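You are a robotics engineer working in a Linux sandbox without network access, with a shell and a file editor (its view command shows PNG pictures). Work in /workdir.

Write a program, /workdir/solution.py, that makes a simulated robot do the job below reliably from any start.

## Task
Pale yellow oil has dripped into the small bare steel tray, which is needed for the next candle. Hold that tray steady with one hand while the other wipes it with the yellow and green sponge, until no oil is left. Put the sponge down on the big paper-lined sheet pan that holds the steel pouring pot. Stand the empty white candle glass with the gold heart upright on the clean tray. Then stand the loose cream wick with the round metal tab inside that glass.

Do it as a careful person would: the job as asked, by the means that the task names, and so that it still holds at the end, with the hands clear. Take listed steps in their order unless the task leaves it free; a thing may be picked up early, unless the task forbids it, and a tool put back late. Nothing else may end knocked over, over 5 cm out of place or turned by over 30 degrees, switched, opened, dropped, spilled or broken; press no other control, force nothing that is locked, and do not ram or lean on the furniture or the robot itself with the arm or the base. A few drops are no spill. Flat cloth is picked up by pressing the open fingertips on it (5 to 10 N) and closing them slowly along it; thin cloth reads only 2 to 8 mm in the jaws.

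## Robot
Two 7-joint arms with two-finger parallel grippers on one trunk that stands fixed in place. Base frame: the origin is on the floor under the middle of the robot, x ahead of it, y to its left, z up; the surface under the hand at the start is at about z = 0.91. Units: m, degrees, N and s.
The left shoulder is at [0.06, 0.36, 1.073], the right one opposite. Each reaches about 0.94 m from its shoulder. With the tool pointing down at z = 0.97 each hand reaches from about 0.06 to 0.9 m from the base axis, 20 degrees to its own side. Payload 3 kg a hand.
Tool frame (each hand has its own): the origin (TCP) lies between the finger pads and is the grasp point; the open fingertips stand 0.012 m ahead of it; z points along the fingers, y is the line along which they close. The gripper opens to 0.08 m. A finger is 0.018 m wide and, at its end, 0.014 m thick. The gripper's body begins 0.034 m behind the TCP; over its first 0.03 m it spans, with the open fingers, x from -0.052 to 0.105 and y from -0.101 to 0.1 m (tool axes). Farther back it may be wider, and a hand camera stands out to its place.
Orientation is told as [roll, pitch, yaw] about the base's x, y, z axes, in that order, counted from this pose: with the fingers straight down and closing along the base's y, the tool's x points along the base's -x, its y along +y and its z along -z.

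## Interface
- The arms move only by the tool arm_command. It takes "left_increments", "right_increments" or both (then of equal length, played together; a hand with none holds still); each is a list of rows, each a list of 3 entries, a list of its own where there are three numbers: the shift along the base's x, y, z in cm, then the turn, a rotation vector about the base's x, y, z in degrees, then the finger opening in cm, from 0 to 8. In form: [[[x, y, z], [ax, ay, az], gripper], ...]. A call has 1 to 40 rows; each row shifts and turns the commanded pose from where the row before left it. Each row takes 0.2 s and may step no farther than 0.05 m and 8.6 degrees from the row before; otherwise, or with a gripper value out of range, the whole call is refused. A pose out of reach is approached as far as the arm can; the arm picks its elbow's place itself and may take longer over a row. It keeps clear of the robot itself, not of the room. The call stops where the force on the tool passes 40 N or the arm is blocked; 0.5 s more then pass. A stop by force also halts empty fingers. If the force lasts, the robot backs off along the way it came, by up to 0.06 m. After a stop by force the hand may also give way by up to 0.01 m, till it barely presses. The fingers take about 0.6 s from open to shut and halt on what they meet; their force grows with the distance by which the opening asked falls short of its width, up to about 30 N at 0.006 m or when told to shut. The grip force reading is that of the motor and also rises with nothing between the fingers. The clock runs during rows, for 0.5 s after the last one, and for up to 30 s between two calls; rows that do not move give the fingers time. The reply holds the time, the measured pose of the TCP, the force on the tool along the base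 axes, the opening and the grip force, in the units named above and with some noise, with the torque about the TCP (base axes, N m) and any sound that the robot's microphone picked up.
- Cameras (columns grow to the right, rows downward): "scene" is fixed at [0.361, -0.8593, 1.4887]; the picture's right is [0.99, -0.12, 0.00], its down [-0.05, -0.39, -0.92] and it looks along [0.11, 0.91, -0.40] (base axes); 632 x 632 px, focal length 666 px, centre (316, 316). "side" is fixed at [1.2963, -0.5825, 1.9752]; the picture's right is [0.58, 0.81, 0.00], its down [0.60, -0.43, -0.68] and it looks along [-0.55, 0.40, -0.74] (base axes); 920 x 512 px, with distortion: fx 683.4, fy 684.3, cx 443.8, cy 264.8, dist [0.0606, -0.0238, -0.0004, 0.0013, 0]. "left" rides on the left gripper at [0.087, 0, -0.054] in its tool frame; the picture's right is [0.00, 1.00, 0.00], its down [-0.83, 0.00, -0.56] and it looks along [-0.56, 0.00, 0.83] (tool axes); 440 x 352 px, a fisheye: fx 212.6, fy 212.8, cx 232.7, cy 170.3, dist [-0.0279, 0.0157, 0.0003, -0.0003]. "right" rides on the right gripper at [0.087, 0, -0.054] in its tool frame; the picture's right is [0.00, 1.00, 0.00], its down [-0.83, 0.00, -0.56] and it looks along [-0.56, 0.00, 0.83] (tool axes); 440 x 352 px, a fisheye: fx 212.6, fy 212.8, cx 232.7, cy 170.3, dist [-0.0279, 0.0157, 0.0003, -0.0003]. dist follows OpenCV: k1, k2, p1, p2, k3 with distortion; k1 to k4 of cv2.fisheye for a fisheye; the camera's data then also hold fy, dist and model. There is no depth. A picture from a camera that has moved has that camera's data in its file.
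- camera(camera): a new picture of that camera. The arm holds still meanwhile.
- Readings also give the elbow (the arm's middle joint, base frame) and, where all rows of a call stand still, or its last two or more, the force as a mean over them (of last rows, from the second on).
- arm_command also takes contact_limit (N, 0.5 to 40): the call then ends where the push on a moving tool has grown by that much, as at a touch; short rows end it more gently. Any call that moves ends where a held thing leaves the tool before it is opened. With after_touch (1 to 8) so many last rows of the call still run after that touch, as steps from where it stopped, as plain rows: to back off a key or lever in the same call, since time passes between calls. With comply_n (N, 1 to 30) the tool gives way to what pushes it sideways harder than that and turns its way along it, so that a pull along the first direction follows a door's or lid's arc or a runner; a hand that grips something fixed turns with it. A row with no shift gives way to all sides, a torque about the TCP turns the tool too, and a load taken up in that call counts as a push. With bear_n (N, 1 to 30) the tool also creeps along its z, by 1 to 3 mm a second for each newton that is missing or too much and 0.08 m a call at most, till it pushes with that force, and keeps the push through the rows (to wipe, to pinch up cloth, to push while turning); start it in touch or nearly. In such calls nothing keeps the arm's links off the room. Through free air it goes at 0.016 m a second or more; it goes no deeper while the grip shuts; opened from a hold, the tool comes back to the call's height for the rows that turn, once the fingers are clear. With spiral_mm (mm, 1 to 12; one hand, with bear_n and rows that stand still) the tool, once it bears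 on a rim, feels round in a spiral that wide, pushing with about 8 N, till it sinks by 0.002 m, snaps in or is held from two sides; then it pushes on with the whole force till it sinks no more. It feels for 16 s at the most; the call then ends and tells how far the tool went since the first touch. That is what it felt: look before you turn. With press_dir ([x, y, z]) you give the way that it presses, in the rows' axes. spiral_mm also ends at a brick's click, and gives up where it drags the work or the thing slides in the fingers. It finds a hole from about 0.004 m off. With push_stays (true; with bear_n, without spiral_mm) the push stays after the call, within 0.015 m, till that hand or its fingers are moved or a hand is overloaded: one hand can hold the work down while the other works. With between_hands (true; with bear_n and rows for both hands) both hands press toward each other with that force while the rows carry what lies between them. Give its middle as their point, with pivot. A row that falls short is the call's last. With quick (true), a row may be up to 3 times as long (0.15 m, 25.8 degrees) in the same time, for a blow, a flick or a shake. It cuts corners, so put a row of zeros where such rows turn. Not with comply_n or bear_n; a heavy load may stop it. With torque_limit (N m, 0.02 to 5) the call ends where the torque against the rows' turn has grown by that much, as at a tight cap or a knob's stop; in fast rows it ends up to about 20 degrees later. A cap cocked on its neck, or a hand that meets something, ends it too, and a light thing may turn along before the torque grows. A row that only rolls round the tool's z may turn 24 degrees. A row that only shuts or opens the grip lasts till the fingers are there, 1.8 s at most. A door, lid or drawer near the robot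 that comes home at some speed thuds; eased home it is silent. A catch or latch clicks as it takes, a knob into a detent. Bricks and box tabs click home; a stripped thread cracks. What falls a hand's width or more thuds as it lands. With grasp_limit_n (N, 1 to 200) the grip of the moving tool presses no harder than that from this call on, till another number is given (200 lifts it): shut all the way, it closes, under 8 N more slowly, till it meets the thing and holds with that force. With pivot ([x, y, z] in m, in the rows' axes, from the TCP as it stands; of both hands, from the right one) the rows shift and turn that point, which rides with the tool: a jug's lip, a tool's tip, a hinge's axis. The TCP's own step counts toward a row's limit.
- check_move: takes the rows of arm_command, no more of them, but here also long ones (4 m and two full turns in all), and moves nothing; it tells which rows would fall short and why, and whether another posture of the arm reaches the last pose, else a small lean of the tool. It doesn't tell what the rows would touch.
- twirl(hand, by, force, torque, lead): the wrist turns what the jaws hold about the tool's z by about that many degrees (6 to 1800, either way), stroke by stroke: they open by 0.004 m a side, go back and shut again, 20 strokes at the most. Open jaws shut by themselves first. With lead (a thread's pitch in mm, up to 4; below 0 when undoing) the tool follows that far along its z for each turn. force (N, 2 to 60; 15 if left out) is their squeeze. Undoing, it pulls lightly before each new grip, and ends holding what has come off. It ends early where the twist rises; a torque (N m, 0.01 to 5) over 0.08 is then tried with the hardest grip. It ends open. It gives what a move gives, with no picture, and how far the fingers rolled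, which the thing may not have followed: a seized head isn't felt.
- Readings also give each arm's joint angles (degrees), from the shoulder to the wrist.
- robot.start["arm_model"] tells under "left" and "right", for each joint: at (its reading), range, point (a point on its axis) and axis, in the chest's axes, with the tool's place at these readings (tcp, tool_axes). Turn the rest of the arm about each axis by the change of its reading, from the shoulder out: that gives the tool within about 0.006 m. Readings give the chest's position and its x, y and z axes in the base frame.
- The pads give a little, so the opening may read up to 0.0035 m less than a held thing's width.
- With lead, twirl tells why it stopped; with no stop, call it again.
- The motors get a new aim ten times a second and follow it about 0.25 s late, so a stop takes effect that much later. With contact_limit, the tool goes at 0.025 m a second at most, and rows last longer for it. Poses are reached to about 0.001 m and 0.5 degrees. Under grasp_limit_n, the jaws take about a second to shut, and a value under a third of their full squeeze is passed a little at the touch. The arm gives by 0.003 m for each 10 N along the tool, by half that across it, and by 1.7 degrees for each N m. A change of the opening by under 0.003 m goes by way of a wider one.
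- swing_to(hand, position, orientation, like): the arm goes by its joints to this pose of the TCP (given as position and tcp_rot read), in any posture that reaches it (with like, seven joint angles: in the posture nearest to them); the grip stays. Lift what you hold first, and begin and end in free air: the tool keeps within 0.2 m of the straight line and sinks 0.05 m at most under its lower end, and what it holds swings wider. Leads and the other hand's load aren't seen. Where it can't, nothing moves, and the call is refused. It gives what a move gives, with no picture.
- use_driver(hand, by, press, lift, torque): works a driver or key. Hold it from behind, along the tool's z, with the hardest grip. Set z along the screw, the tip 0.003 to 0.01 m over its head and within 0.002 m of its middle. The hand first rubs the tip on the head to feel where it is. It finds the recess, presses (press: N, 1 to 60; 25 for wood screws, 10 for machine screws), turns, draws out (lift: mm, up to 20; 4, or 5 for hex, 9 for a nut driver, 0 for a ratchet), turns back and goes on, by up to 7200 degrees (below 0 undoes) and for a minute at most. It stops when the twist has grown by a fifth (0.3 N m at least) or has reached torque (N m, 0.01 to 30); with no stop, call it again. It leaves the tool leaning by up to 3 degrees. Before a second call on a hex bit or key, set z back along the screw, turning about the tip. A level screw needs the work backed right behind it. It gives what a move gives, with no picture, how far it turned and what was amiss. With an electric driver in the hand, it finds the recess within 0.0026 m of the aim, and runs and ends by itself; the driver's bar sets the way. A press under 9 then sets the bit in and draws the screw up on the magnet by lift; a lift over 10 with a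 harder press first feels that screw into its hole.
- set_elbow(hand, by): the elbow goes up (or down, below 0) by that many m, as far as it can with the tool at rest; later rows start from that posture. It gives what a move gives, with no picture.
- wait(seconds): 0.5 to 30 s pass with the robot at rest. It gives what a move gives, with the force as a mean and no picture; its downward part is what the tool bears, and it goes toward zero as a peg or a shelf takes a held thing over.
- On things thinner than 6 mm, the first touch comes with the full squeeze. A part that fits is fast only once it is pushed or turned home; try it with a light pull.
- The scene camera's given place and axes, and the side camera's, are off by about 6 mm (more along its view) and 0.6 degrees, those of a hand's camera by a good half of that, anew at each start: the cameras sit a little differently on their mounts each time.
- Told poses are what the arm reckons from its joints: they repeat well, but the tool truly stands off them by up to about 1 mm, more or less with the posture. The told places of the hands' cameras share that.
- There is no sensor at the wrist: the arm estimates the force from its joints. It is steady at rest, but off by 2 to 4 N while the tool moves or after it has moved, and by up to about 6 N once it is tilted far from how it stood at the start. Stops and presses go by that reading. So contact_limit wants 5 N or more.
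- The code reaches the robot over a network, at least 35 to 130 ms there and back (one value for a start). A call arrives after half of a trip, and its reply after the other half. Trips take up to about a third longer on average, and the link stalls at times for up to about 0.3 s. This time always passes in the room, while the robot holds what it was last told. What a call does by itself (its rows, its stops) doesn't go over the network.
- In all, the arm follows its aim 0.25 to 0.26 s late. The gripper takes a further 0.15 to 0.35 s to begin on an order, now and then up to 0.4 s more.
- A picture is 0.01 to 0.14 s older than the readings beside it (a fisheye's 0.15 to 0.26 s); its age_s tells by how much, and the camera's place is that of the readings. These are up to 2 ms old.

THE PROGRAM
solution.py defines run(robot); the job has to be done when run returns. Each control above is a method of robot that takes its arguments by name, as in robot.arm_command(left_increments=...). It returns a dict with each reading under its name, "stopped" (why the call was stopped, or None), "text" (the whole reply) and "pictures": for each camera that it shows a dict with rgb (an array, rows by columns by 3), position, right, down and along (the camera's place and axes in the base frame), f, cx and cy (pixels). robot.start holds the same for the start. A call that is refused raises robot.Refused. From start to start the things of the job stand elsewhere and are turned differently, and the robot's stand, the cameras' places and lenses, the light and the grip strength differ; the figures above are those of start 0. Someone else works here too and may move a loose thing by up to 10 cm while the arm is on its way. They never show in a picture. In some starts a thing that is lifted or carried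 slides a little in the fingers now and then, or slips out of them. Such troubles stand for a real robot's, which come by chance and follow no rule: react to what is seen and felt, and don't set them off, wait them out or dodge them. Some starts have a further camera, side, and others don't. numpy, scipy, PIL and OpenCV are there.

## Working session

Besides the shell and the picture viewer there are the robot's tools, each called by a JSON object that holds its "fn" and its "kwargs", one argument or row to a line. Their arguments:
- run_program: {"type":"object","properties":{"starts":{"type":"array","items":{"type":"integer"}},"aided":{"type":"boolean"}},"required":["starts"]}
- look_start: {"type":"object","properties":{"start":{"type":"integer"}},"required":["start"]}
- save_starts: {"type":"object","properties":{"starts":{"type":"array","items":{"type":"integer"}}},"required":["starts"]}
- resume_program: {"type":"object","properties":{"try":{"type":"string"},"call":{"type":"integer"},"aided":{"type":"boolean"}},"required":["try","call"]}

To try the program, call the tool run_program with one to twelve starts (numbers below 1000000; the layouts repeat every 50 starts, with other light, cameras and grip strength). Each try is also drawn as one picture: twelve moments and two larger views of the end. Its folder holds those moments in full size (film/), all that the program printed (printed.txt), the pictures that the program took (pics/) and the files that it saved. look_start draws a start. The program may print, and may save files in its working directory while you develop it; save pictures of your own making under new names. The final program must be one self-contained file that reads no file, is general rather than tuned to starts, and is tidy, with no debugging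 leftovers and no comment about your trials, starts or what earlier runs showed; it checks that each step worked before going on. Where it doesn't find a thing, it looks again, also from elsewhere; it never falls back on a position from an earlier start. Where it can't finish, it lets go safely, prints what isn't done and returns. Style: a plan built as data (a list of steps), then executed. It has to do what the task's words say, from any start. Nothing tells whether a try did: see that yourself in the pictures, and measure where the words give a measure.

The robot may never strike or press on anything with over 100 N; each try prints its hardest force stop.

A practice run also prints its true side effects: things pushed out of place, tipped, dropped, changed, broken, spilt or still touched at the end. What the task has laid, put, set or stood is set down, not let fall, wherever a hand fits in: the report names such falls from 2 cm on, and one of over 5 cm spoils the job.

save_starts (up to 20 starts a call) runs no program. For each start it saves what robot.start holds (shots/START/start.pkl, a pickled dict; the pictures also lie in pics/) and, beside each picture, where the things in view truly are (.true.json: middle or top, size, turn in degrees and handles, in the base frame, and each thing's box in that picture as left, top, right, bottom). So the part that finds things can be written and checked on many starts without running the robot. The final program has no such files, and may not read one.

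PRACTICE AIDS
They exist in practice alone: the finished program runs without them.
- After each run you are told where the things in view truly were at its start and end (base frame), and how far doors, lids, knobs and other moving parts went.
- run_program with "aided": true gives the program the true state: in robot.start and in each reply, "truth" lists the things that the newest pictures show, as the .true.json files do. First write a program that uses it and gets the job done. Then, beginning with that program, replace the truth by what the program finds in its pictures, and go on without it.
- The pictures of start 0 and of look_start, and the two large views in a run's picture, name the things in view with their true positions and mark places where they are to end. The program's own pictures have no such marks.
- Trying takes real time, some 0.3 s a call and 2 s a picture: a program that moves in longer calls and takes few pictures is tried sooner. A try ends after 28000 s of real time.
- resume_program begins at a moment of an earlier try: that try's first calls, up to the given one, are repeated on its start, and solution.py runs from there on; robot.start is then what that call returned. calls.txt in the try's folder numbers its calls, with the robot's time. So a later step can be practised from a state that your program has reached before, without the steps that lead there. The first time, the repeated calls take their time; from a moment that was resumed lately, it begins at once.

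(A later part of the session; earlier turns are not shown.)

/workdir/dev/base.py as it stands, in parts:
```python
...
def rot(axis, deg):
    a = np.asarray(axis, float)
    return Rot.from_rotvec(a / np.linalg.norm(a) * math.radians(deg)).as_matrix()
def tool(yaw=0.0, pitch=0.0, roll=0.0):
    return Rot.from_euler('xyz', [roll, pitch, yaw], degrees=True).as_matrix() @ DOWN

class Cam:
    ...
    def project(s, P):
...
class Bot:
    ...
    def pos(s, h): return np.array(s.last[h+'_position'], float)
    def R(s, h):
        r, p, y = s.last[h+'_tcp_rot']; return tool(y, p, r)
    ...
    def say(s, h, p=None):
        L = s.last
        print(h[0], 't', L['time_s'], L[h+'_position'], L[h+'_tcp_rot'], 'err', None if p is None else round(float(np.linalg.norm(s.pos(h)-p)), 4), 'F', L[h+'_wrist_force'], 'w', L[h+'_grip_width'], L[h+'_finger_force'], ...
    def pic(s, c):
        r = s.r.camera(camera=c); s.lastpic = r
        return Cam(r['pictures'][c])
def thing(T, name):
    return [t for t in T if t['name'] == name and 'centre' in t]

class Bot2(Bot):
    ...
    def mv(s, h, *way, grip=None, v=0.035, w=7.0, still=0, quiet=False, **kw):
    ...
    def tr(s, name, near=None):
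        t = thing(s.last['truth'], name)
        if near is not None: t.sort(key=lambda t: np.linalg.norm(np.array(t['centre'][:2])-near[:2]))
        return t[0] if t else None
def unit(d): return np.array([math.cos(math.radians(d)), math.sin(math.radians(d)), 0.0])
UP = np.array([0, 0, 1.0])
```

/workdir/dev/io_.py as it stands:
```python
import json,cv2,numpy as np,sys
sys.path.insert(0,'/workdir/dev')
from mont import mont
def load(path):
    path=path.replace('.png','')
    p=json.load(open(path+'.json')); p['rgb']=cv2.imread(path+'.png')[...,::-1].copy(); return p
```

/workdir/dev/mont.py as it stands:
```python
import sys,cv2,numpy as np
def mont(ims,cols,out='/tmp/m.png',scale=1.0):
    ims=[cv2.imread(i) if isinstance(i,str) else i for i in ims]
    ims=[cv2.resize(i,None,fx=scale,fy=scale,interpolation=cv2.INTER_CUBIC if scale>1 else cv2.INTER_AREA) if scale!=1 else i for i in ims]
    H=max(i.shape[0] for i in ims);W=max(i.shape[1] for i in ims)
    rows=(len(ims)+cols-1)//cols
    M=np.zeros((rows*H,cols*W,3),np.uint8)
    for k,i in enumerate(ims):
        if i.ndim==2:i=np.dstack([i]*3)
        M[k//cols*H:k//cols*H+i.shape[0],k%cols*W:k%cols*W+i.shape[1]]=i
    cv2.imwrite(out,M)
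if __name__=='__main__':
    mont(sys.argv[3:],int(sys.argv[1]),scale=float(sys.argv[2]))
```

```bash
cd /workdir/runs/005_start11; head -36 printed.txt | cut -c1-150 | sed "s/'name': 'tabbed wick', //; s/'size': .0.027, 0.019, 0.153., //"; ls pics/*.png | tr '\n' ' '; python3 /workdir/dev/mont.py 4 1 $(ls pics/*t.png | grep -v 000_ | tail -15)
```

```text
l t 41.4 [0.5002, 0.1995, 1.2494] [0.1, 0.1, 0.1] err 0.0008 F [-0.9, -0.5, -0.4] w 0.08 0.0 q [6.0, -16.3, 11.9, 109.6, 3.2, 86.5, 17.3] 
r t 44.2 [0.4802, -0.1691, 1.0405] [0.4, -45.1, 61.7] err 0.001 F [1.9, -0.7, -2.4] w 0.0011 43.9 q [74.2, -36.7, -56.5, 160.2, 12.2, 8.7, -58.9] 
pred centre [ 0.48499146 -0.13518954  1.04969555] {'centre': [0.484, -0.135, 1.049], 'yaw': -15.
[ 0.50047873 -0.08562446  1.07908853] (np.float64(-118.56203253896143), np.float64(-60.01338887145666), np.float64(28.565338621190985))
l t 48.8 [0.4955, -0.0062, 1.1983] [29.0, -59.9, -118.9] err 0.0013 F [-0.2, -1.1, -1.0] w 0.04 0.1 q [70.9, -16.9, -36.4, 129.7, 67.9, 41.0, -115.4] 
l t 50.2 [0.4984, -0.0397, 1.1012] [29.0, -60.0, -118.7] err 0.0013 F [-1.0, -1.0, 1.3] w 0.04 0.1 q [73.6, -4.0, -38.6, 130.1, 87.3, 42.9, -132.9] 
l t 52.1 [0.4999, -0.087, 1.0788] [28.1, -60.3, -118.1] err 0.0015 F [-0.6, -4.2, 0.8] w 0.04 0.1 q [74.3, 4.4, -36.3, 124.9, 94.5, 44.0, -134.6] 
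l t 54.6 [0.4986, -0.087, 1.0787] [27.4, -60.3, -118.7] err 0.0013 F [-3.9, -2.7, -0.2] w 0.0019 43.7 q [74.1, 4.6, -36.5, 124.8, 93.2, 45.4, -134.0] 
{'centre': [0.485, -0.136, 1.049], 'yaw': -15.0, 'tilt': 61, 'foot_top_z': [1.002, 1.095]}
r t 56.7 [0.4807, -0.1702, 1.0407] [0.0, -45.1, 61.9] err 0.0008 F [1.4, -0.3, -1.8] w 0.03 0.0 q [74.0, -36.6, -56.3, 160.3, 12.0, 8.3, -58.9] 
{'centre': [0.489, -0.136, 1.049], 'yaw': -13.0, 'tilt': 61, 'foot_top_z': [1.002, 1.095]}
r t 58.1 [0.4633, -0.2021, 1.0754] [-0.1, -45.1, 61.9] err 0.0011 F [1.3, -1.0, -3.3] w 0.03 0.1 q [59.6, -43.3, -46.6, 162.2, 7.9, 17.8, -55.8] 
{'centre': [0.489, -0.136, 1.049], 'yaw': -13.0, 'tilt': 61, 'foot_top_z': [1.002, 1.095]}
r t 59.7 [0.4802, -0.2492, 1.15] [0.0, -45.1, 62.4] err 0.0008 F [0.2, -1.3, -2.1] w 0.03 0.0 q [52.2, -48.1, -43.1, 153.0, 5.1, 34.5, -54.5] 
(np.float64(-29.99663603279626), np.float64(-0.29470029684727916), np.float64(13.214980800751286))
l t 63.6 [0.5253, -0.0007, 1.1542] [13.3, -0.4, -30.1] err 0.0012 F [-2.9, -2.2, -1.8] w 0.0016 44.2 q [57.2, 6.3, -16.1, 98.8, -11.7, 77.6, 13.8] 
{'centre': [0.524, -0.002, 1.095], 'yaw': 61.0, 'tilt': 2, 'foot_top_z': [1.018, 1.172]}
l t 66.5 [0.5256, 0.1858, 1.1524] [13.2, -0.4, -30.0] err 0.001 F [-1.3, -2.1, -1.7] w 0.0016 43.7 q [48.2, -13.5, -21.1, 121.1, -19.0, 71.4, 3.7] 
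{'centre': [0.524, 0.185, 1.093], 'yaw': 61.0, 'tilt': 2, 'foot_top_z': [1.017, 1.17]}
r t 68.8 [0.4795, 0.0012, 1.1197] [0.3, -39.8, 79.7] err 0.0013 F [1.4, -1.2, -0.1] w 0.03 0.0 q [91.3, -20.2, -51.8, 136.1, 22.1, 28.1, -59.8] 
l t 70.8 [0.5257, 0.1861, 1.0731] [13.2, -0.5, -30.0] err 0.0007 F [-1.3, -0.7, -1.4] w 0.0016 43.4 q [46.8, -10.1, -21.4, 129.6, -19.6, 59.8, 5.6] 
{'centre': [0.524, 0.185, 1.014], 'yaw': 61.0, 'tilt': 2, 'foot_top_z': [0.937, 1.091]}
l t 72.3 [0.5254, 0.1863, 1.0712] [13.2, -0.4, -30.0] err 0.0004 F [-1.3, -0.8, -1.3] w 0.0016 43.2 q [46.8, -10.0, -21.4, 129.8, -19.6, 59.5, 5.6] 
{'centre': [0.524, 0.185, 1.012], 'yaw': 61.0, 'tilt': 2, 'foot_top_z': [0.935, 1.089]}
l t 73.7 [0.5252, 0.186, 1.0692] [13.2, -0.4, -30.0] err 0.0004 F [-1.8, -0.3, -1.1] w 0.0016 43.5 q [46.7, -9.9, -21.4, 130.0, -19.6, 59.2, 5.7] 
{'centre': [0.524, 0.185, 1.01], 'yaw': 61.0, 'tilt': 2, 'foot_top_z': [0.933, 1.087]}
l t 75.2 [0.5254, 0.1863, 1.0675] [13.2, -0.4, -30.0] err 0.0005 F [-1.5, -1.3, -1.8] w 0.0016 44.0 q [46.7, -9.8, -21.4, 130.2, -19.6, 58.9, 5.7] 
{'centre': [0.524, 0.185, 1.008], 'yaw': 61.0, 'tilt': 2, 'foot_top_z': [0.931, 1.085]}
l t 76.6 [0.5255, 0.1862, 1.0654] [13.2, -0.4, -30.0] err 0.0002 F [-1.9, -1.1, -1.8] w 0.0016 43.4 q [46.7, -9.6, -21.4, 130.3, -19.6, 58.7, 5.7] 
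{'centre': [0.524, 0.185, 1.006], 'yaw': 61.0, 'tilt': 2, 'foot_top_z': [0.93, 1.083]}
l t 78.1 [0.5253, 0.1859, 1.0635] [13.2, -0.4, -30.0] err 0.0004 F [-2.2, -1.3, -2.3] w 0.0015 43.9 q [46.6, -9.5, -21.4, 130.5, -19.6, 58.4, 5.8] 
{'centre': [0.524, 0.185, 1.004], 'yaw': 61.0, 'tilt': 2, 'foot_top_z': [0.928, 1.081]}
l t 79.5 [0.5255, 0.186, 1.0624] [13.2, -0.5, -30.0] err 0.0009 F [-2.0, -0.4, 0.5] w 0.0013 44.3 q [46.6, -9.4, -21.4, 130.6, -19.6, 58.2, 5.8] 
{'centre': [0.524, 0.185, 1.003], 'yaw': 61.0, 'tilt': 2, 'foot_top_z': [0.927, 1.08]}
l t 81.0 [0.5253, 0.1859, 1.0616] [13.2, -0.5, -30.0] err 0.0012 F [-2.6, 0.0, 1.4] w 0.0011 43.9 q [46.6, -9.4, -21.4, 130.7, -19.6, 58.0, 5.9] 
{'centre': [0.524, 0.185, 1.002], 'yaw': 61.0, 'tilt': 2, 'foot_top_z': [0.925, 1.079]}
pics/042_left.png pics/045_left.png pics/047_left.png pics/048_scene.png pics/050_left.png pics/054_left.png pics/055_right.png pics/059_left.png pics/060_right.png pics/062_left.png pics/065_right.png pics/067_left.png pics/077_left.png pics/084_left.png pics/087_left.png pics/088_right.png 
```

View /tmp/m.png

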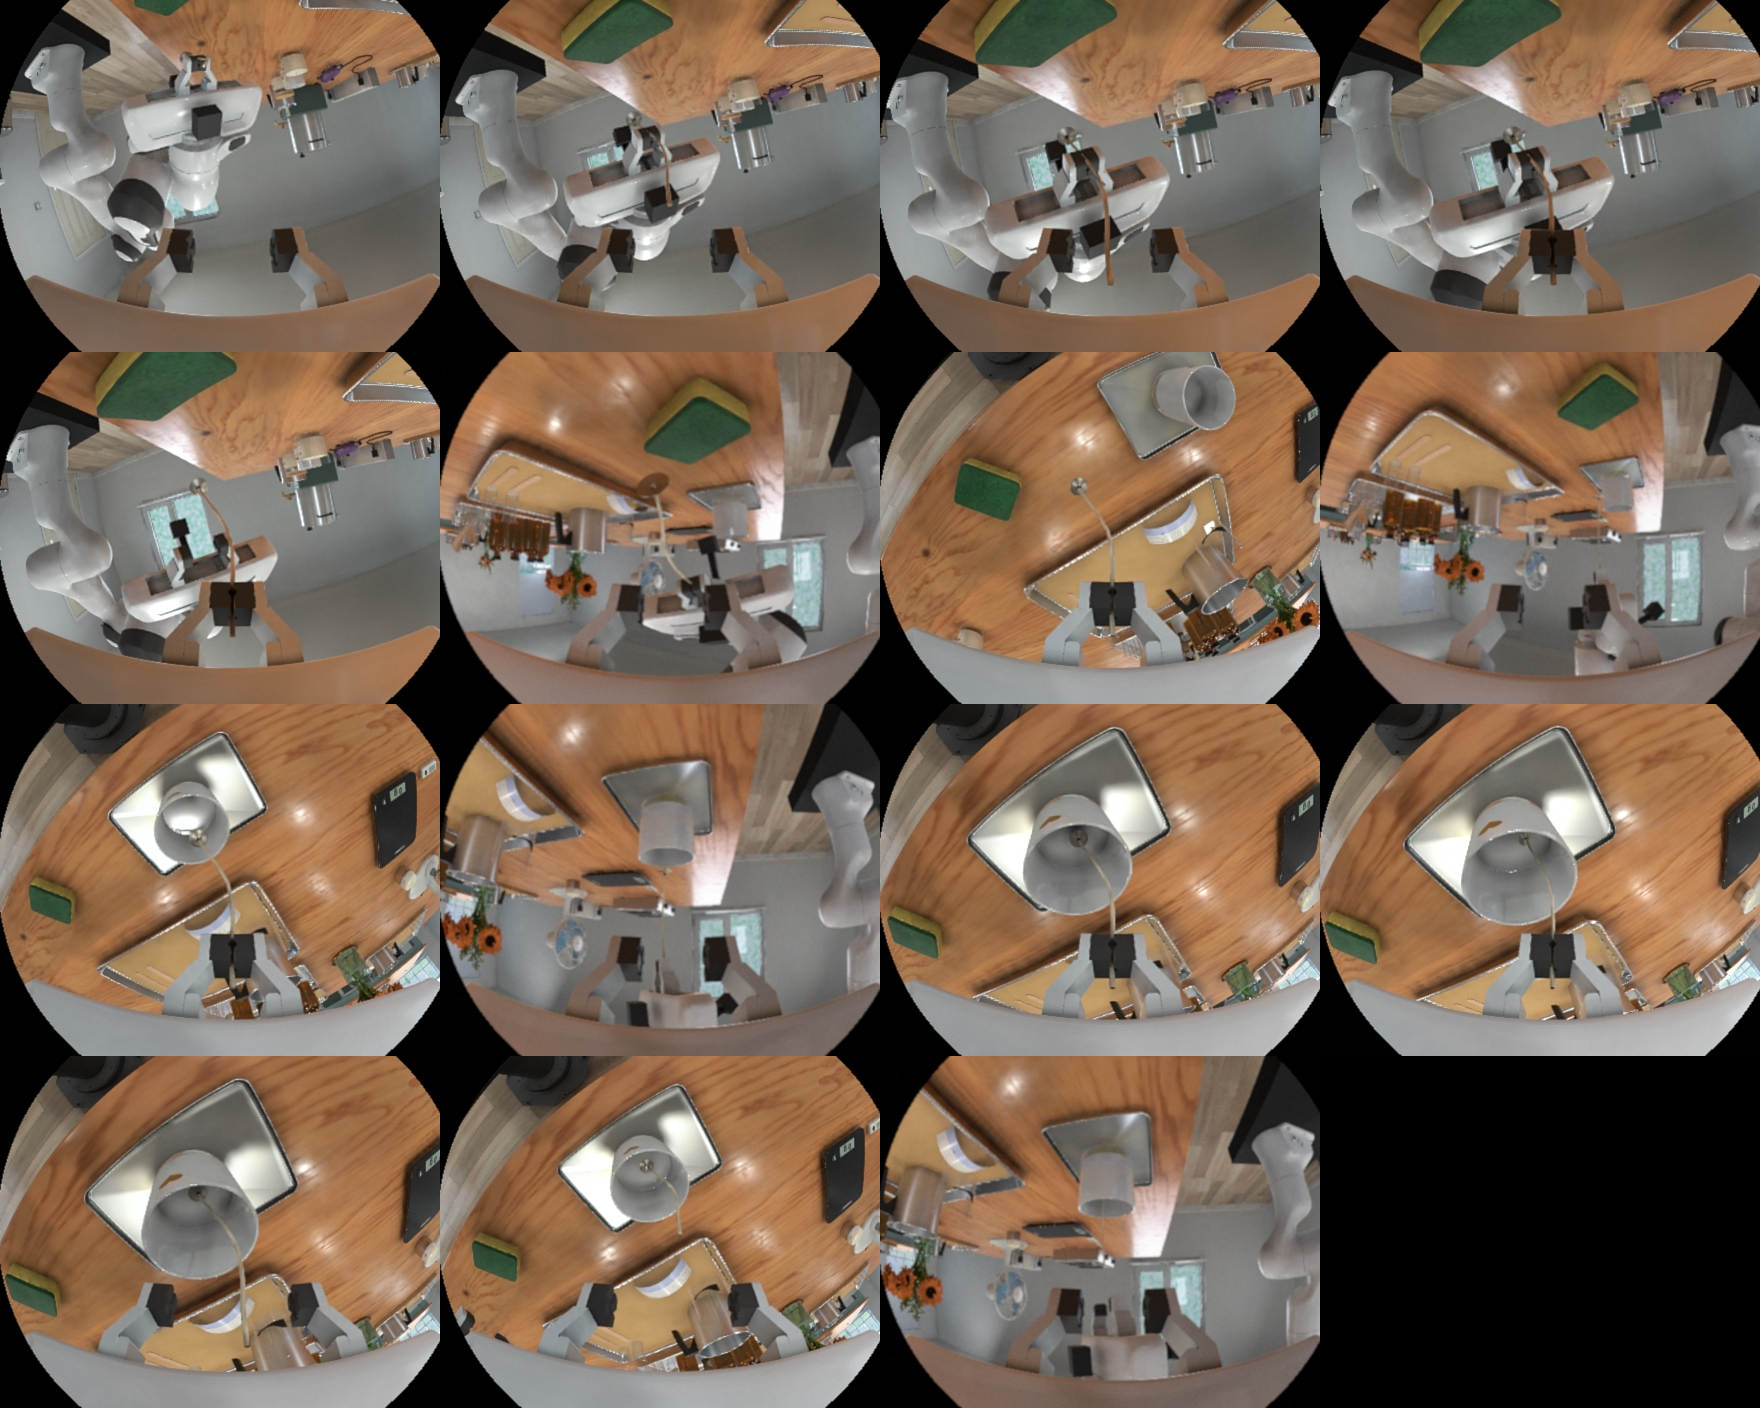

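```bash
cd /workdir; cat > dev/wplan.py <<'E'
SHOULDER = {'left': np.array([0.06, 0.36, 1.073]), 'right': np.array([0.06, -0.36, 1.073])}
HAND = np.array([[0, y, z, r] for y in np.linspace(-0.078, 0.078, 7) for z, r in ((-0.058, 0.025), (-0.08, 0.03))]
    + [[-0.038, 0, -0.053, 0.02], [-0.038, 0, -0.072, 0.02], [0.094, 0, -0.064, 0.02], [0.06, 0, -0.085, 0.012],
       [0, 0.05, -0.125, 0.035], [0, -0.05, -0.125, 0.035]] + [[0, 0, z, 0.05] for z in (-0.125, -0.17, -0.215, -0.26)])
def arm_balls(h, p, R, w):
    loc = np.vstack([HAND] + [[0, s*(w/2+d), z, r] for s in (-1, 1) for d, z, r in ((0.007, 0.003, 0.01), (0.015, -0.02, 0.013))])
    z = R[:, 2]; top = p - 0.207*z; S = SHOULDER[h]; E = S + [0, 0, 0.33]
    for _ in range(3):
        d = E - top; d -= z*(d@z); W = top + 0.088*d/np.linalg.norm(d)
        e = W - S; L = min(np.linalg.norm(e), 0.718); e = e/np.linalg.norm(e)
        a = (0.327**2 - 0.393**2 + L*L)/(2*L); n = UP - e*e[2]
        E = S + a*e + math.sqrt(max(0.327**2-a*a, 0))*n/np.linalg.norm(n)
    fore = [[*(W + t*(E-W)), 0.075] for t in (0, 0.15, 0.3, 0.5)]
    return np.vstack([np.c_[p + loc[:, :3] @ R.T, loc[:, 3]], fore])
def gap(A, B):
    return float((np.linalg.norm(A[:, None, :3]-B[None, :, :3], axis=-1) - A[:, None, 3] - B[None, :, 3]).min())
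FLOOR = np.array([0.088, 0.059])
def plan_wipe(c, yaw, oil, reach=0.016, tilt=-15, HW=0.04):
    T = rot([0, 0, 1], yaw); best = None
    for k in range(4):
        wy = (yaw + 90*k + 30) % 360 - 30
        if wy > 215: continue
        half = np.array([0.045, 0.03] if k % 2 == 0 else [0.03, 0.045])
        spread = np.array([0.012, 0.02] if k % 2 == 0 else [0.02, 0.012])
        mid = oil - np.sign(oil)*[0.008 if k % 2 == 0 else 0, 0]
        lo = np.clip(mid-spread, half-FLOOR, FLOOR-half); hi = np.clip(mid+spread, half-FLOOR, FLOOR-half)
        Rw = tool(wy, tilt)
        A = np.vstack([arm_balls('right', c + T @ [u, v, 0.02], Rw, 0.045) for u in (lo[0], hi[0]) for v in (lo[1], hi[1])])
        for hy in range(0, 360, 15):
            y = (yaw + hy + 200) % 360 - 200
            if y > 60: continue
            ey = unit(hy+90)[:2]; ex = unit(hy)[:2]
            tips = np.array([s*(HW/2+d)*ey + e*0.009*ex for s in (-1, 1) for d in (0, 0.014) for e in (-1, 1)])
            room = FLOOR - np.abs(tips).max(0)
            for a, b in [(a, b) for a in (-1, -0.5, 0, 0.5, 1) for b in (-1, 0, 1) if max(abs(a), abs(b)) == 1]:
                q = room*[a, b]
                d = np.maximum(lo-half-(q+tips), (q+tips)-hi-half).max(1).min()
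                if d < 0.004: continue
                B = arm_balls('left', c + T @ [*q, 0.014], tool(y, -18), HW)
                g = gap(A, B)
                if best is None or g > best[0]: best = (g, wy, lo, hi, y, q, d)
    return best
E
cat dev/base.py dev/wplan.py > /tmp/t.py; cat >> /tmp/t.py <<'E'
for yaw in range(-180,180,15):
    r=plan_wipe(np.array([0.46,0.13,0.912]),yaw,np.array([0.03,0.01]))
    print(yaw,[np.round(x,3) for x in r])
E
time python3 /tmp/t.py | sed 's/np.float64//g; s/np.int64//g; s/array//g'
```

```text
-180 [(-0.017), (90), ([ 0.01 , -0.002]), ([0.05 , 0.014]), (-150), ([-0.063, -0.025]), (0.018)]
-165 [(0.006), (15), ([ 0.01, -0.01]), ([0.034, 0.029]), (-165), ([-0.079, -0.025]), (0.035)]
-150 [(0.009), (30), ([ 0.01, -0.01]), ([0.034, 0.029]), (-150), ([-0.079, -0.025]), (0.035)]
-135 [(0.009), (45), ([ 0.01, -0.01]), ([0.034, 0.029]), (-135), ([-0.079, -0.025]), (0.035)]
-120 [(0.009), (60), ([ 0.01, -0.01]), ([0.034, 0.029]), (-120), ([-0.079, -0.025]), (0.035)]
-105 [(0.009), (75), ([ 0.01, -0.01]), ([0.034, 0.029]), (-105), ([-0.079, -0.025]), (0.035)]
-90 [(0.009), (90), ([ 0.01, -0.01]), ([0.034, 0.029]), (-90), ([-0.079, -0.025]), (0.035)]
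-75 [(0.009), (105), ([ 0.01, -0.01]), ([0.034, 0.029]), (-75), ([-0.079, -0.025]), (0.035)]
-60 [(0.009), (120), ([ 0.01, -0.01]), ([0.034, 0.029]), (-60), ([-0.079, -0.025]), (0.035)]
-45 [(0.009), (135), ([ 0.01, -0.01]), ([0.034, 0.029]), (-45), ([-0.079, -0.025]), (0.035)]
-30 [(0.009), (150), ([ 0.01, -0.01]), ([0.034, 0.029]), (-30), ([-0.079, -0.025]), (0.035)]
-15 [(0.009), (165), ([ 0.01, -0.01]), ([0.034, 0.029]), (-15), ([-0.079, -0.025]), (0.035)]
0 [(0.008), (180), ([ 0.01, -0.01]), ([0.034, 0.029]), (0), ([-0.079,  0.   ]), (0.035)]
15 [(0.0), (195), ([ 0.01, -0.01]), ([0.034, 0.029]), (0), ([-0.071,  0.024]), (0.018)]
30 [(-0.024), (120), ([ 0.01 , -0.002]), ([0.05 , 0.014]), (15), ([-0.071,  0.024]), (0.033)]
45 [(-0.028), (135), ([ 0.01 , -0.002]), ([0.05 , 0.014]), (15), ([-0.063,  0.025]), (0.018)]
60 [(-0.041), (150), ([ 0.01 , -0.002]), ([0.05 , 0.014]), (15), ([-0.058,  0.029]), (0.007)]
75 [(-0.051), (165), ([ 0.01 , -0.002]), ([0.05 , 0.014]), (-60), ([-0.058,  0.029]), (0.007)]
90 [(-0.064), (180), ([ 0.01 , -0.002]), ([0.05 , 0.014]), (-45), ([-0.058,  0.029]), (0.007)]
105 [(-0.077), (105), ([ 0.01, -0.01]), ([0.034, 0.029]), (-90), ([-0.071, -0.024]), (0.018)]
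120 [(-0.071), (30), ([ 0.01 , -0.002]), ([0.05 , 0.014]), (-105), ([-0.058, -0.029]), (0.007)]
135 [(-0.042), (45), ([ 0.01 , -0.002]), ([0.05 , 0.014]), (-180), ([-0.058, -0.029]), (0.007)]
150 [(-0.017), (60), ([ 0.01 , -0.002]), ([0.05 , 0.014]), (-165), ([-0.058, -0.029]), (0.007)]
165 [(-0.017), (75), ([ 0.01 , -0.002]), ([0.05 , 0.014]), (-165), ([-0.063, -0.025]), (0.018)]
real	0m0.895s
user	0m0.990s
sys	0m0.043s
```

```bash
cd /workdir; python3 - <<'E'
s=open('dev/wplan.py').read()
s=s[:s.index('def plan_wipe')]+'''
SIDE = {'left': 1, 'right': -1}
OTHER = {'left': 'right', 'right': 'left'}
def fit_yaw(h, p, yaw):
    d = p - SHOULDER[h]; mid = math.degrees(math.atan2(d[1], d[0])) - 45*SIDE[h]
    y = mid + (yaw - mid + 180) % 360 - 180
    return y if abs(y - mid) < 140 else None
def plan_wipe(c, yaw, oil, hands=('right', 'left'), tilt=-18, HW=0.04):
    T = rot([0, 0, 1], yaw); best = None
    for h in hands:
      for k in range(4):
        wy = fit_yaw(h, c, yaw + 90*k)
        if wy is None: continue
        half = np.array([0.045, 0.03] if k % 2 == 0 else [0.03, 0.045])
        spread = np.array([0.012, 0.02] if k % 2 == 0 else [0.02, 0.012])
        mid = oil
        lo = np.clip(mid-spread, half-FLOOR, FLOOR-half); hi = np.clip(mid+spread, half-FLOOR, FLOOR-half)
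        Rw = tool(wy, tilt)
        A = np.vstack([arm_balls(h, c + T @ [u, v, 0.02], Rw, 0.045) for u in (lo[0], hi[0]) for v in (lo[1], hi[1])])
        for hy in range(0, 360, 15):
            y = fit_yaw(OTHER[h], c, yaw + hy)
            if y is None: continue
            ey = unit(hy+90)[:2]; ex = unit(hy)[:2]
            tips = np.array([s*(HW/2+d)*ey + e*0.009*ex for s in (-1, 1) for d in (0, 0.014) for e in (-1, 1)])
            room = FLOOR - np.abs(tips).max(0)
            for a, b in [(a, b) for a in (-1, -0.5, 0, 0.5, 1) for b in (-1, 0, 1) if max(abs(a), abs(b)) == 1]:
                q = room*[a, b]
                d = np.maximum(lo-half-(q+tips), (q+tips)-hi-half).max(1).min()
                if d < 0.004: continue
                B = arm_balls(OTHER[h], c + T @ [*q, 0.014], tool(y, -18), HW)
                g = gap(A, B)
                if best is None or g > best[0]: best = (g, h, wy, lo, hi, y, q, d)
    return best
'''
open('dev/wplan.py','w').write(s)
E
cat dev/base.py dev/wplan.py > /tmp/t.py; cat >> /tmp/t.py <<'E'
for yaw in [-180,-170,-160,-90,-20,-10,0,10,20,30,60,120,150,160,170]:
    r=plan_wipe(np.array([0.46,0.13,0.912]),yaw,np.array([0.03,0.01]))
    print(yaw,[x if isinstance(x,str) else np.round(x,3) for x in r])
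E
python3 /tmp/t.py | sed 's/np.float64//g; s/np.int64//g; s/array//g'
cat > dev/e4.py <<'E'
def run(robot):
    b = Bot2(robot); T = robot.start['truth']
    t = thing(T, 'drip tray')[0]; c = np.array([*t['centre'][:2], 0.912]); TR = rot([0,0,1], t['yaw'])
    sp = thing(T, 'sponge')[0]; k = np.array(sp['corners']); e = max([k[1]-k[0], k[2]-k[1]], key=lambda v: np.linalg.norm(v[:2]))
    sy = math.degrees(math.atan2(e[1], e[0])); s = np.array([*sp['centre'][:2], 0.937])
    g, h, wy, lo, hi, hy, q, d = plan_wipe(c, t['yaw'], np.array([0.03, 0.01])); o = OTHER[h]
    print(g, h, wy, lo, hi, hy, q)
    sy = min([y for y in (fit_yaw(h, s, sy), fit_yaw(h, s, sy+180)) if y is not None], key=lambda y: abs(y+45*SIDE[h]))
    b.mv(o, ([0.42, 0.45*SIDE[o], 1.25], (0, 0)))
    b.mv(h, ([*c[:2], 1.12], (0, 0))); b.pic(h)
    b.mv(h, (s+0.10*UP, (sy, -18)), grip=0.08); b.pic(h)
    b.mv(h, (s, None), contact_limit=6); b.pic(h)
    b.mv(h, grip=0.04, still=5); b.pic(h)
    b.mv(h, (s+0.08*UP, None), v=0.02); b.pic(h); print(b.tr('sponge'))
    mid = c + TR @ [*(lo+hi)/2, 0]
    b.mv(h, (mid+0.10*UP-0.10*unit(wy), (wy, -18)), v=0.03); b.pic(h)
    hp = c + TR @ [*q, 0.014]
    b.mv(o, (hp+0.12*UP, (hy, -18)), grip=0.04); b.pic(o)
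    b.mv(o, (hp+0.012*UP, None))
    b.mv(o, (hp-0.01*UP, None), v=0.003, contact_limit=5)
    b.mv(o, still=8, bear_n=12, push_stays=True, press_dir=[0, 0, -1])
    b.mv(h, (mid+0.06*UP, None), v=0.02); b.pic(h); b.pic('side')
    b.mv(h, (mid+0.035*UP, None), v=0.02)
    b.mv(h, (mid+0.012*UP, None), v=0.003, contact_limit=5); print(b.tr('sponge'))
    z = b.pos(h)[2]
    for i in range(3):
        P = lambda u, v: (np.r_[(c + TR @ [u, v, 0])[:2], z], None)
        b.mv(h, P(lo[0], lo[1]), P(hi[0], lo[1]), P(hi[0], hi[1]), P(lo[0], hi[1]), P(*(lo+hi)/2), v=0.01, bear_n=6, press_dir=[0, 0, -1]); b.say(o)
        print(b.last['text'].split('\n')[0:1], b.tr('sponge'), b.tr('drip tray')); b.pic(h); b.pic(o)
        z = b.pos(h)[2]
        b.mv(h, (mid+0.07*UP, None), (mid+0.10*UP-0.1*unit(wy), None), v=0.03); b.pic('side'); b.pic(o)
        if i < 2:
            b.mv(h, (mid+0.07*UP, None), (np.r_[mid[:2], z+0.003], None), v=0.02)
    b.mv(o, (hp+0.06*UP, None), ([*c[:2], 1.12], None)); b.pic(o)
E
cat dev/base.py dev/wplan.py dev/e4.py > solution.py
```

```text
-180 [(0.018), 'left', (0.0), ([ 0.018, -0.01 ]), ([0.042, 0.029]), (180.0), ([-0.079,  0.025]), (0.043)]
-170 [(0.009), 'right', (10.0), ([ 0.018, -0.01 ]), ([0.042, 0.029]), (-155.0), ([-0.071, -0.024]), (0.026)]
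-160 [(0.02), 'right', (20.0), ([ 0.018, -0.01 ]), ([0.042, 0.029]), (-160.0), ([-0.079, -0.025]), (0.043)]
-90 [(0.02), 'right', (90.0), ([ 0.018, -0.01 ]), ([0.042, 0.029]), (-90.0), ([-0.079, -0.025]), (0.043)]
-20 [(0.02), 'right', (160.0), ([ 0.018, -0.01 ]), ([0.042, 0.029]), (-20.0), ([-0.079, -0.025]), (0.043)]
-10 [(0.02), 'right', (170.0), ([ 0.018, -0.01 ]), ([0.042, 0.029]), (-10.0), ([-0.079, -0.025]), (0.043)]
0 [(0.019), 'right', (180.0), ([ 0.018, -0.01 ]), ([0.042, 0.029]), (0.0), ([-0.079,  0.   ]), (0.043)]
10 [(0.02), 'left', (-170.0), ([ 0.018, -0.01 ]), ([0.042, 0.029]), (10.0), ([-0.079, -0.025]), (0.043)]
20 [(0.02), 'left', (-160.0), ([ 0.018, -0.01 ]), ([0.042, 0.029]), (20.0), ([-0.079, -0.025]), (0.043)]
30 [(0.02), 'left', (-150.0), ([ 0.018, -0.01 ]), ([0.042, 0.029]), (30.0), ([-0.079, -0.025]), (0.043)]
60 [(0.02), 'left', (-120.0), ([ 0.018, -0.01 ]), ([0.042, 0.029]), (60.0), ([-0.079, -0.025]), (0.043)]
120 [(0.02), 'left', (-60.0), ([ 0.018, -0.01 ]), ([0.042, 0.029]), (120.0), ([-0.079, -0.025]), (0.043)]
150 [(0.02), 'left', (-30.0), ([ 0.018, -0.01 ]), ([0.042, 0.029]), (150.0), ([-0.079, -0.025]), (0.043)]
160 [(0.02), 'left', (-20.0), ([ 0.018, -0.01 ]), ([0.042, 0.029]), (160.0), ([-0.079, -0.025]), (0.043)]
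170 [(0.02), 'left', (-10.0), ([ 0.018, -0.01 ]), ([0.042, 0.029]), (170.0), ([-0.079, -0.025]), (0.043)]
```

{"fn": "run_program", "kwargs": {
  "starts": [16],
  "aided": true
}}

```text
start 16: the program ran to its end; ended at 57 s after 45 calls; force stops 0; side effects: sponge is still touched; picture: runs/006_start16/film.png
truly, at the start (base frame, m): sponge middle [0.348, -0.085, 0.926]; drip tray middle [0.429, 0.136, 0.915], turned 62.0 degrees; front sheet pan top [0.735, -0.074, 0.912], turned -91.0 degrees; candle glass middle [0.716, -0.009, 0.956], turned -91.0 degrees; drip tray top [0.426, 0.137, 0.912], turned 62.0 degrees; tabbed wick middle [0.749, -0.077, 0.918], turned -91.0 degrees; kitchen scale tare button middle [0.594, 0.465, 0.929], slid to -0.0 (shut 0.0, open 0.002); stirring stick middle [0.74, -0.244, 0.914], turned -3.0 degrees; stirring stick middle [0.738, -0.193, 0.914], turned -2.0 degrees; kitchen scale middle [0.68, 0.52, 0.919], turned -90.0 degrees; candle glass middle [0.718, 0.093, 0.956], turned -91.0 degrees; beaker middle [0.838, -0.243, 0.947], turned 95.0 degrees; beaker middle [0.834, -0.186, 0.947], turned 95.0 degrees; sheet pan middle [0.735, -0.074, 0.923], turned -91.0 degrees; curled label strip middle [0.632, 0.031, 0.927], turned -91.0 degrees; parchment liner middle [0.743, -0.074, 0.914], its own corners [[0.59, 0.137, 0.913], [0.585, -0.281, 0.913], [0.889, -0.263, 0.932], [0.893, 0.111, 0.93]], 100% lying open
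truly, at the end (base frame, m): sponge middle [0.482, 0.255, 0.996]; drip tray middle [0.429, 0.136, 0.915], turned 62.0 degrees; front sheet pan top [0.735, -0.074, 0.912], turned -91.0 degrees; candle glass middle [0.716, -0.009, 0.956], turned -91.0 degrees; drip tray top [0.426, 0.137, 0.912], turned 62.0 degrees; tabbed wick middle [0.749, -0.077, 0.918], turned -91.0 degrees; kitchen scale tare button middle [0.594, 0.465, 0.929], slid to -0.0 (shut 0.0, open 0.002); curled label strip middle [0.632, 0.031, 0.927], turned -91.0 degrees; candle glass middle [0.718, 0.093, 0.956], turned -91.0 degrees; kitchen scale middle [0.68, 0.52, 0.919], turned -90.0 degrees; pouring pot middle [0.819, 0.03, 0.972], turned 89.0 degrees; sheet pan middle [0.735, -0.074, 0.923], turned -91.0 degrees; parchment liner middle [0.743, -0.074, 0.914], its own corners [[0.59, 0.137, 0.913], [0.585, -0.281, 0.913], [0.889, -0.263, 0.932], [0.893, 0.111, 0.93]], 100% lying open
truly, parts that move: kitchen scale tare button slides from 0 (shut) to 2 (open) mm: -0 at the start, -0 to -0 on the way, -0 at the end
F [-1.3, -1.5, 11.6] w 0.04 0.0 q [30.4, 7.6, 18.9, 140.0, 6.4, 15.2, -19.0] 
['time_s: 36.4'] {'name': 'sponge', 'centre': [0.432, 0.167, 0.93], 'corners': [[0.48, 0.192, 0.942], [0.425, 0.22, 0.918], [0.385, 0.143, 0.918], [0.438, 0.114, 0.917]], 'top_z': 0.947} {'name': 'drip tray', 'centre': [0.429, 0.136, 0.915], 'size': [0.2, 0.14, 0.011], 'yaw': 62.0, 'tilt': 0, 'foot_top_z': [0.91, 0.921]}
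l t 38.3 [0.4817, 0.2554, 1.0105] [0.0, -17.8, -117.9] err 0.0015 F [0.0, 0.0, -0.7] w 0.0415 5.7 q [22.5, -11.8, -14.1, 140.6, 16.5, 58.0, -118.8] 
l t 40.8 [0.4351, 0.1666, 0.9416] [0.0, -17.8, -117.9] err 0.0015 F [-1.1, 1.0, 3.8] w 0.0418 6.8 q [29.3, -7.9, -6.9, 149.1, 24.9, 43.3, -114.3] 
l t 44.6 [0.434, 0.1675, 0.9361] [-0.1, -17.8, -117.9] err 0.0014 F [-4.1, -0.3, 7.0] w 0.042 6.8 q [29.1, -7.3, -6.6, 149.3, 25.4, 42.7, -115.0] 
r t 44.6 [0.4142, 0.0546, 0.928] [0.0, -18.3, 61.9] err None F [-0.5, -0.7, 11.1] w 0.04 0.0 q [30.4, 7.6, 18.9, 140.0, 6.4, 15.1, -19.1] 
['time_s: 44.6'] {'name': 'sponge', 'centre': [0.432, 0.167, 0.93], 'corners': [[0.48, 0.191, 0.942], [0.425, 0.22, 0.918], [0.385, 0.143, 0.918], [0.439, 0.114, 0.931]], 'top_z': 0.947} {'name': 'drip tray', 'centre': [0.429, 0.136, 0.915], 'size': [0.2, 0.14, 0.011], 'yaw': 62.0, 'tilt': 0, 'foot_top_z': [0.91, 0.921]}
l t 46.5 [0.4815, 0.2556, 1.0106] [0.0, -17.9, -117.9] err 0.0015 F [-0.9, -0.7, -1.1] w 0.0415 5.8 q [21.8, -11.8, -13.5, 140.7, 16.7, 58.0, -119.0] 
l t 49.0 [0.4354, 0.1665, 0.9406] [0.1, -17.8, -117.9] err 0.0017 F [-1.2, -0.3, 5.3] w 0.042 6.6 q [28.7, -7.7, -6.3, 149.0, 25.1, 43.1, -114.5] 
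l t 52.8 [0.4341, 0.1671, 0.9368] [-0.1, -17.8, -117.9] err 0.0009 F [-4.7, 0.3, 5.8] w 0.042 6.4 q [28.4, -7.3, -5.9, 149.2, 25.5, 42.8, -114.9] 
r t 52.8 [0.4142, 0.0546, 0.928] [0.0, -18.2, 61.9] err None F [-0.7, -0.7, 10.8] w 0.04 0.1 q [30.4, 7.6, 18.9, 139.9, 6.4, 15.2, -19.0] 
['time_s: 52.8'] {'name': 'sponge', 'centre': [0.433, 0.167, 0.93], 'corners': [[0.48, 0.191, 0.942], [0.425, 0.22, 0.918], [0.385, 0.143, 0.918], [0.439, 0.114, 0.931]], 'top_z': 0.947} {'name': 'drip tray', 'centre': [0.429, 0.136, 0.915], 'size': [0.2, 0.14, 0.011], 'yaw': 62.0, 'tilt': 0, 'foot_top_z': [0.91, 0.921]}
l t 54.9 [0.482, 0.2558, 1.011] [0.0, -17.8, -117.9] err 0.0012 F [-2.1, 0.4, -1.2] w 0.0415 5.4 q [21.2, -11.8, -12.9, 140.6, 16.8, 58.1, -119.0] 
r t 57.0 [0.4293, 0.1352, 1.1162] [0.0, -17.9, 61.8] err 0.0039 F [0.5, 0.7, 2.1] w 0.04 0.1 q [31.1, 1.7, 21.8, 115.2, 3.0, 45.5, -10.8]
```

```bash
cd /workdir/runs/006_start16; head -21 printed.txt | cut -c1-170 | sed 's/ q \[.*\]//'; ls pics/*.png | tr '\n' ' '; python3 - <<'E'
import sys,glob; sys.path.insert(0,'/workdir/dev')
from io_ import *
fs=sorted(glob.glob('pics/*.png'))[4:]
ims=[]
for f in fs:
    a=cv2.imread(f)
    if 'side' in f:
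        from base import Cam
        u,v=Cam(load(f)).project([0.43,0.136,0.95]).astype(int); a=cv2.resize(a[max(0,v-88):v+88,u-110:u+110],(440,352),interpolation=cv2.INTER_CUBIC)
    cv2.putText(a,f[5:-4],(2,14),0,0.5,(255,255,0),1); ims.append(a)
mont(ims[:13]+ims[15:17]+ims[-1:],4)
E
```

```text
0.019702879402579077 left -117.99999999999999 [ 0.018 -0.01 ] [0.042 0.029] 62.0 [-0.079 -0.025]
r t 2.3 [0.4195, -0.4503, 1.2499] [0.1, -0.1, 0.0] err 0.0006 F [0.8, 2.3, 1.0] w 0.08 0.1 
l t 4.4 [0.4286, 0.1358, 1.1199] [0.1, 0.0, 0.1] err 0.0005 F [1.2, 1.5, 0.9] w 0.08 0.2 
l t 7.5 [0.3484, -0.0847, 1.0367] [0.0, -18.0, -79.4] err 0.0006 F [-0.6, 0.3, -1.2] w 0.08 0.0 
l t 12.1 [0.3479, -0.085, 0.9377] [-0.1, -18.1, -79.3] err 0.0007 F [0.4, -2.1, 0.3] w 0.08 0.1 
l t 14.3 [0.3482, -0.085, 0.9386] [0.0, -18.1, -79.3] err 0.0009 F [0.1, -1.8, 1.9] w 0.0418 5.8 
l t 15.8 [0.3477, -0.0844, 1.016] [0.0, -18.1, -79.2] err 0.0012 F [0.1, -1.3, -3.1] w 0.0415 5.6 
{'name': 'sponge', 'centre': [0.348, -0.085, 1.001], 'corners': [[0.387, -0.121, 0.99], [0.371, -0.037, 0.988], [0.309, -0.049, 0.988], [0.325, -0.133, 0.99]], 'top_z': 1
l t 19.0 [0.4812, 0.2551, 1.0118] [-0.1, -18.0, -118.0] err 0.0005 F [-1.3, -0.2, -1.4] w 0.0415 5.7 
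r t 23.0 [0.4127, 0.0558, 1.0474] [0.1, -18.1, 61.9] err 0.0023 F [-0.8, 1.4, 1.4] w 0.04 0.1 
r t 24.4 [0.4147, 0.0544, 0.9372] [0.1, -18.1, 61.9] err 0.0011 F [0.1, 0.7, 1.5] w 0.04 0.1 
r t 26.1 [0.414, 0.0545, 0.9282] [0.1, -18.1, 61.8] err 0.0122 F [0.7, -0.5, 3.1] w 0.04 0.0 stopped in row 6 (right hand): t
r t 28.3 [0.4142, 0.0546, 0.928] [0.0, -18.3, 61.9] err 0.0003 F [-1.0, -1.2, 12.3] w 0.04 0.1 
l t 30.1 [0.4348, 0.167, 0.9722] [0.0, -17.7, -117.9] err 0.0002 F [1.1, 1.3, -0.7] w 0.0415 5.6 
l t 31.2 [0.4341, 0.167, 0.9467] [-0.1, -17.8, -117.9] err 0.0007 F [-0.2, 1.6, 0.6] w 0.0415 6.4 
l t 32.6 [0.4351, 0.1667, 0.9423] [0.0, -17.8, -117.9] err 0.0183 F [1.0, 0.7, 2.5] w 0.0418 6.4 stopped in row 4 (left ha
{'name': 'sponge', 'centre': [0.435, 0.167, 0.931], 'corners': [[0.483, 0.19, 0.918], [0.428, 0.22, 0.918], [0.387, 0.143, 0.918], [0.442, 0.113, 0.918]], 'top_z': 0.947}
l t 36.4 [0.4339, 0.1675, 0.9372] [-0.2, -17.8, -117.9] err 0.0052 F [-4.4, -0.1, 5.7] w 0.042 7.0 
r t 36.4 [0.4142, 0.0546, 0.928] [0.0, -18.3, 61.9] err None F [-1.3, -1.5, 11.6] w 0.04 0.0 
['time_s: 36.4'] {'name': 'sponge', 'centre': [0.432, 0.167, 0.93], 'corners': [[0.48, 0.192, 0.942], [0.425, 0.22, 0.918], [0.385, 0.143, 0.918], [0.438, 0.114, 0.917]],
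l t 38.3 [0.4817, 0.2554, 1.0105] [0.0, -17.8, -117.9] err 0.0015 F [0.0, 0.0, -0.7] w 0.0415 5.7 
pics/000_left.png pics/000_right.png pics/000_scene.png pics/000_side.png pics/003_left.png pics/006_left.png pics/008_left.png pics/011_left.png pics/013_left.png pics/015_left.png pics/018_right.png pics/024_left.png pics/025_side.png pics/030_left.png pics/031_right.png pics/033_side.png pics/034_right.png pics/038_left.png pics/039_right.png pics/041_side.png pics/042_right.png pics/046_left.png pics/047_right.png pics/049_side.png pics/050_right.png pics/052_right.png 
```

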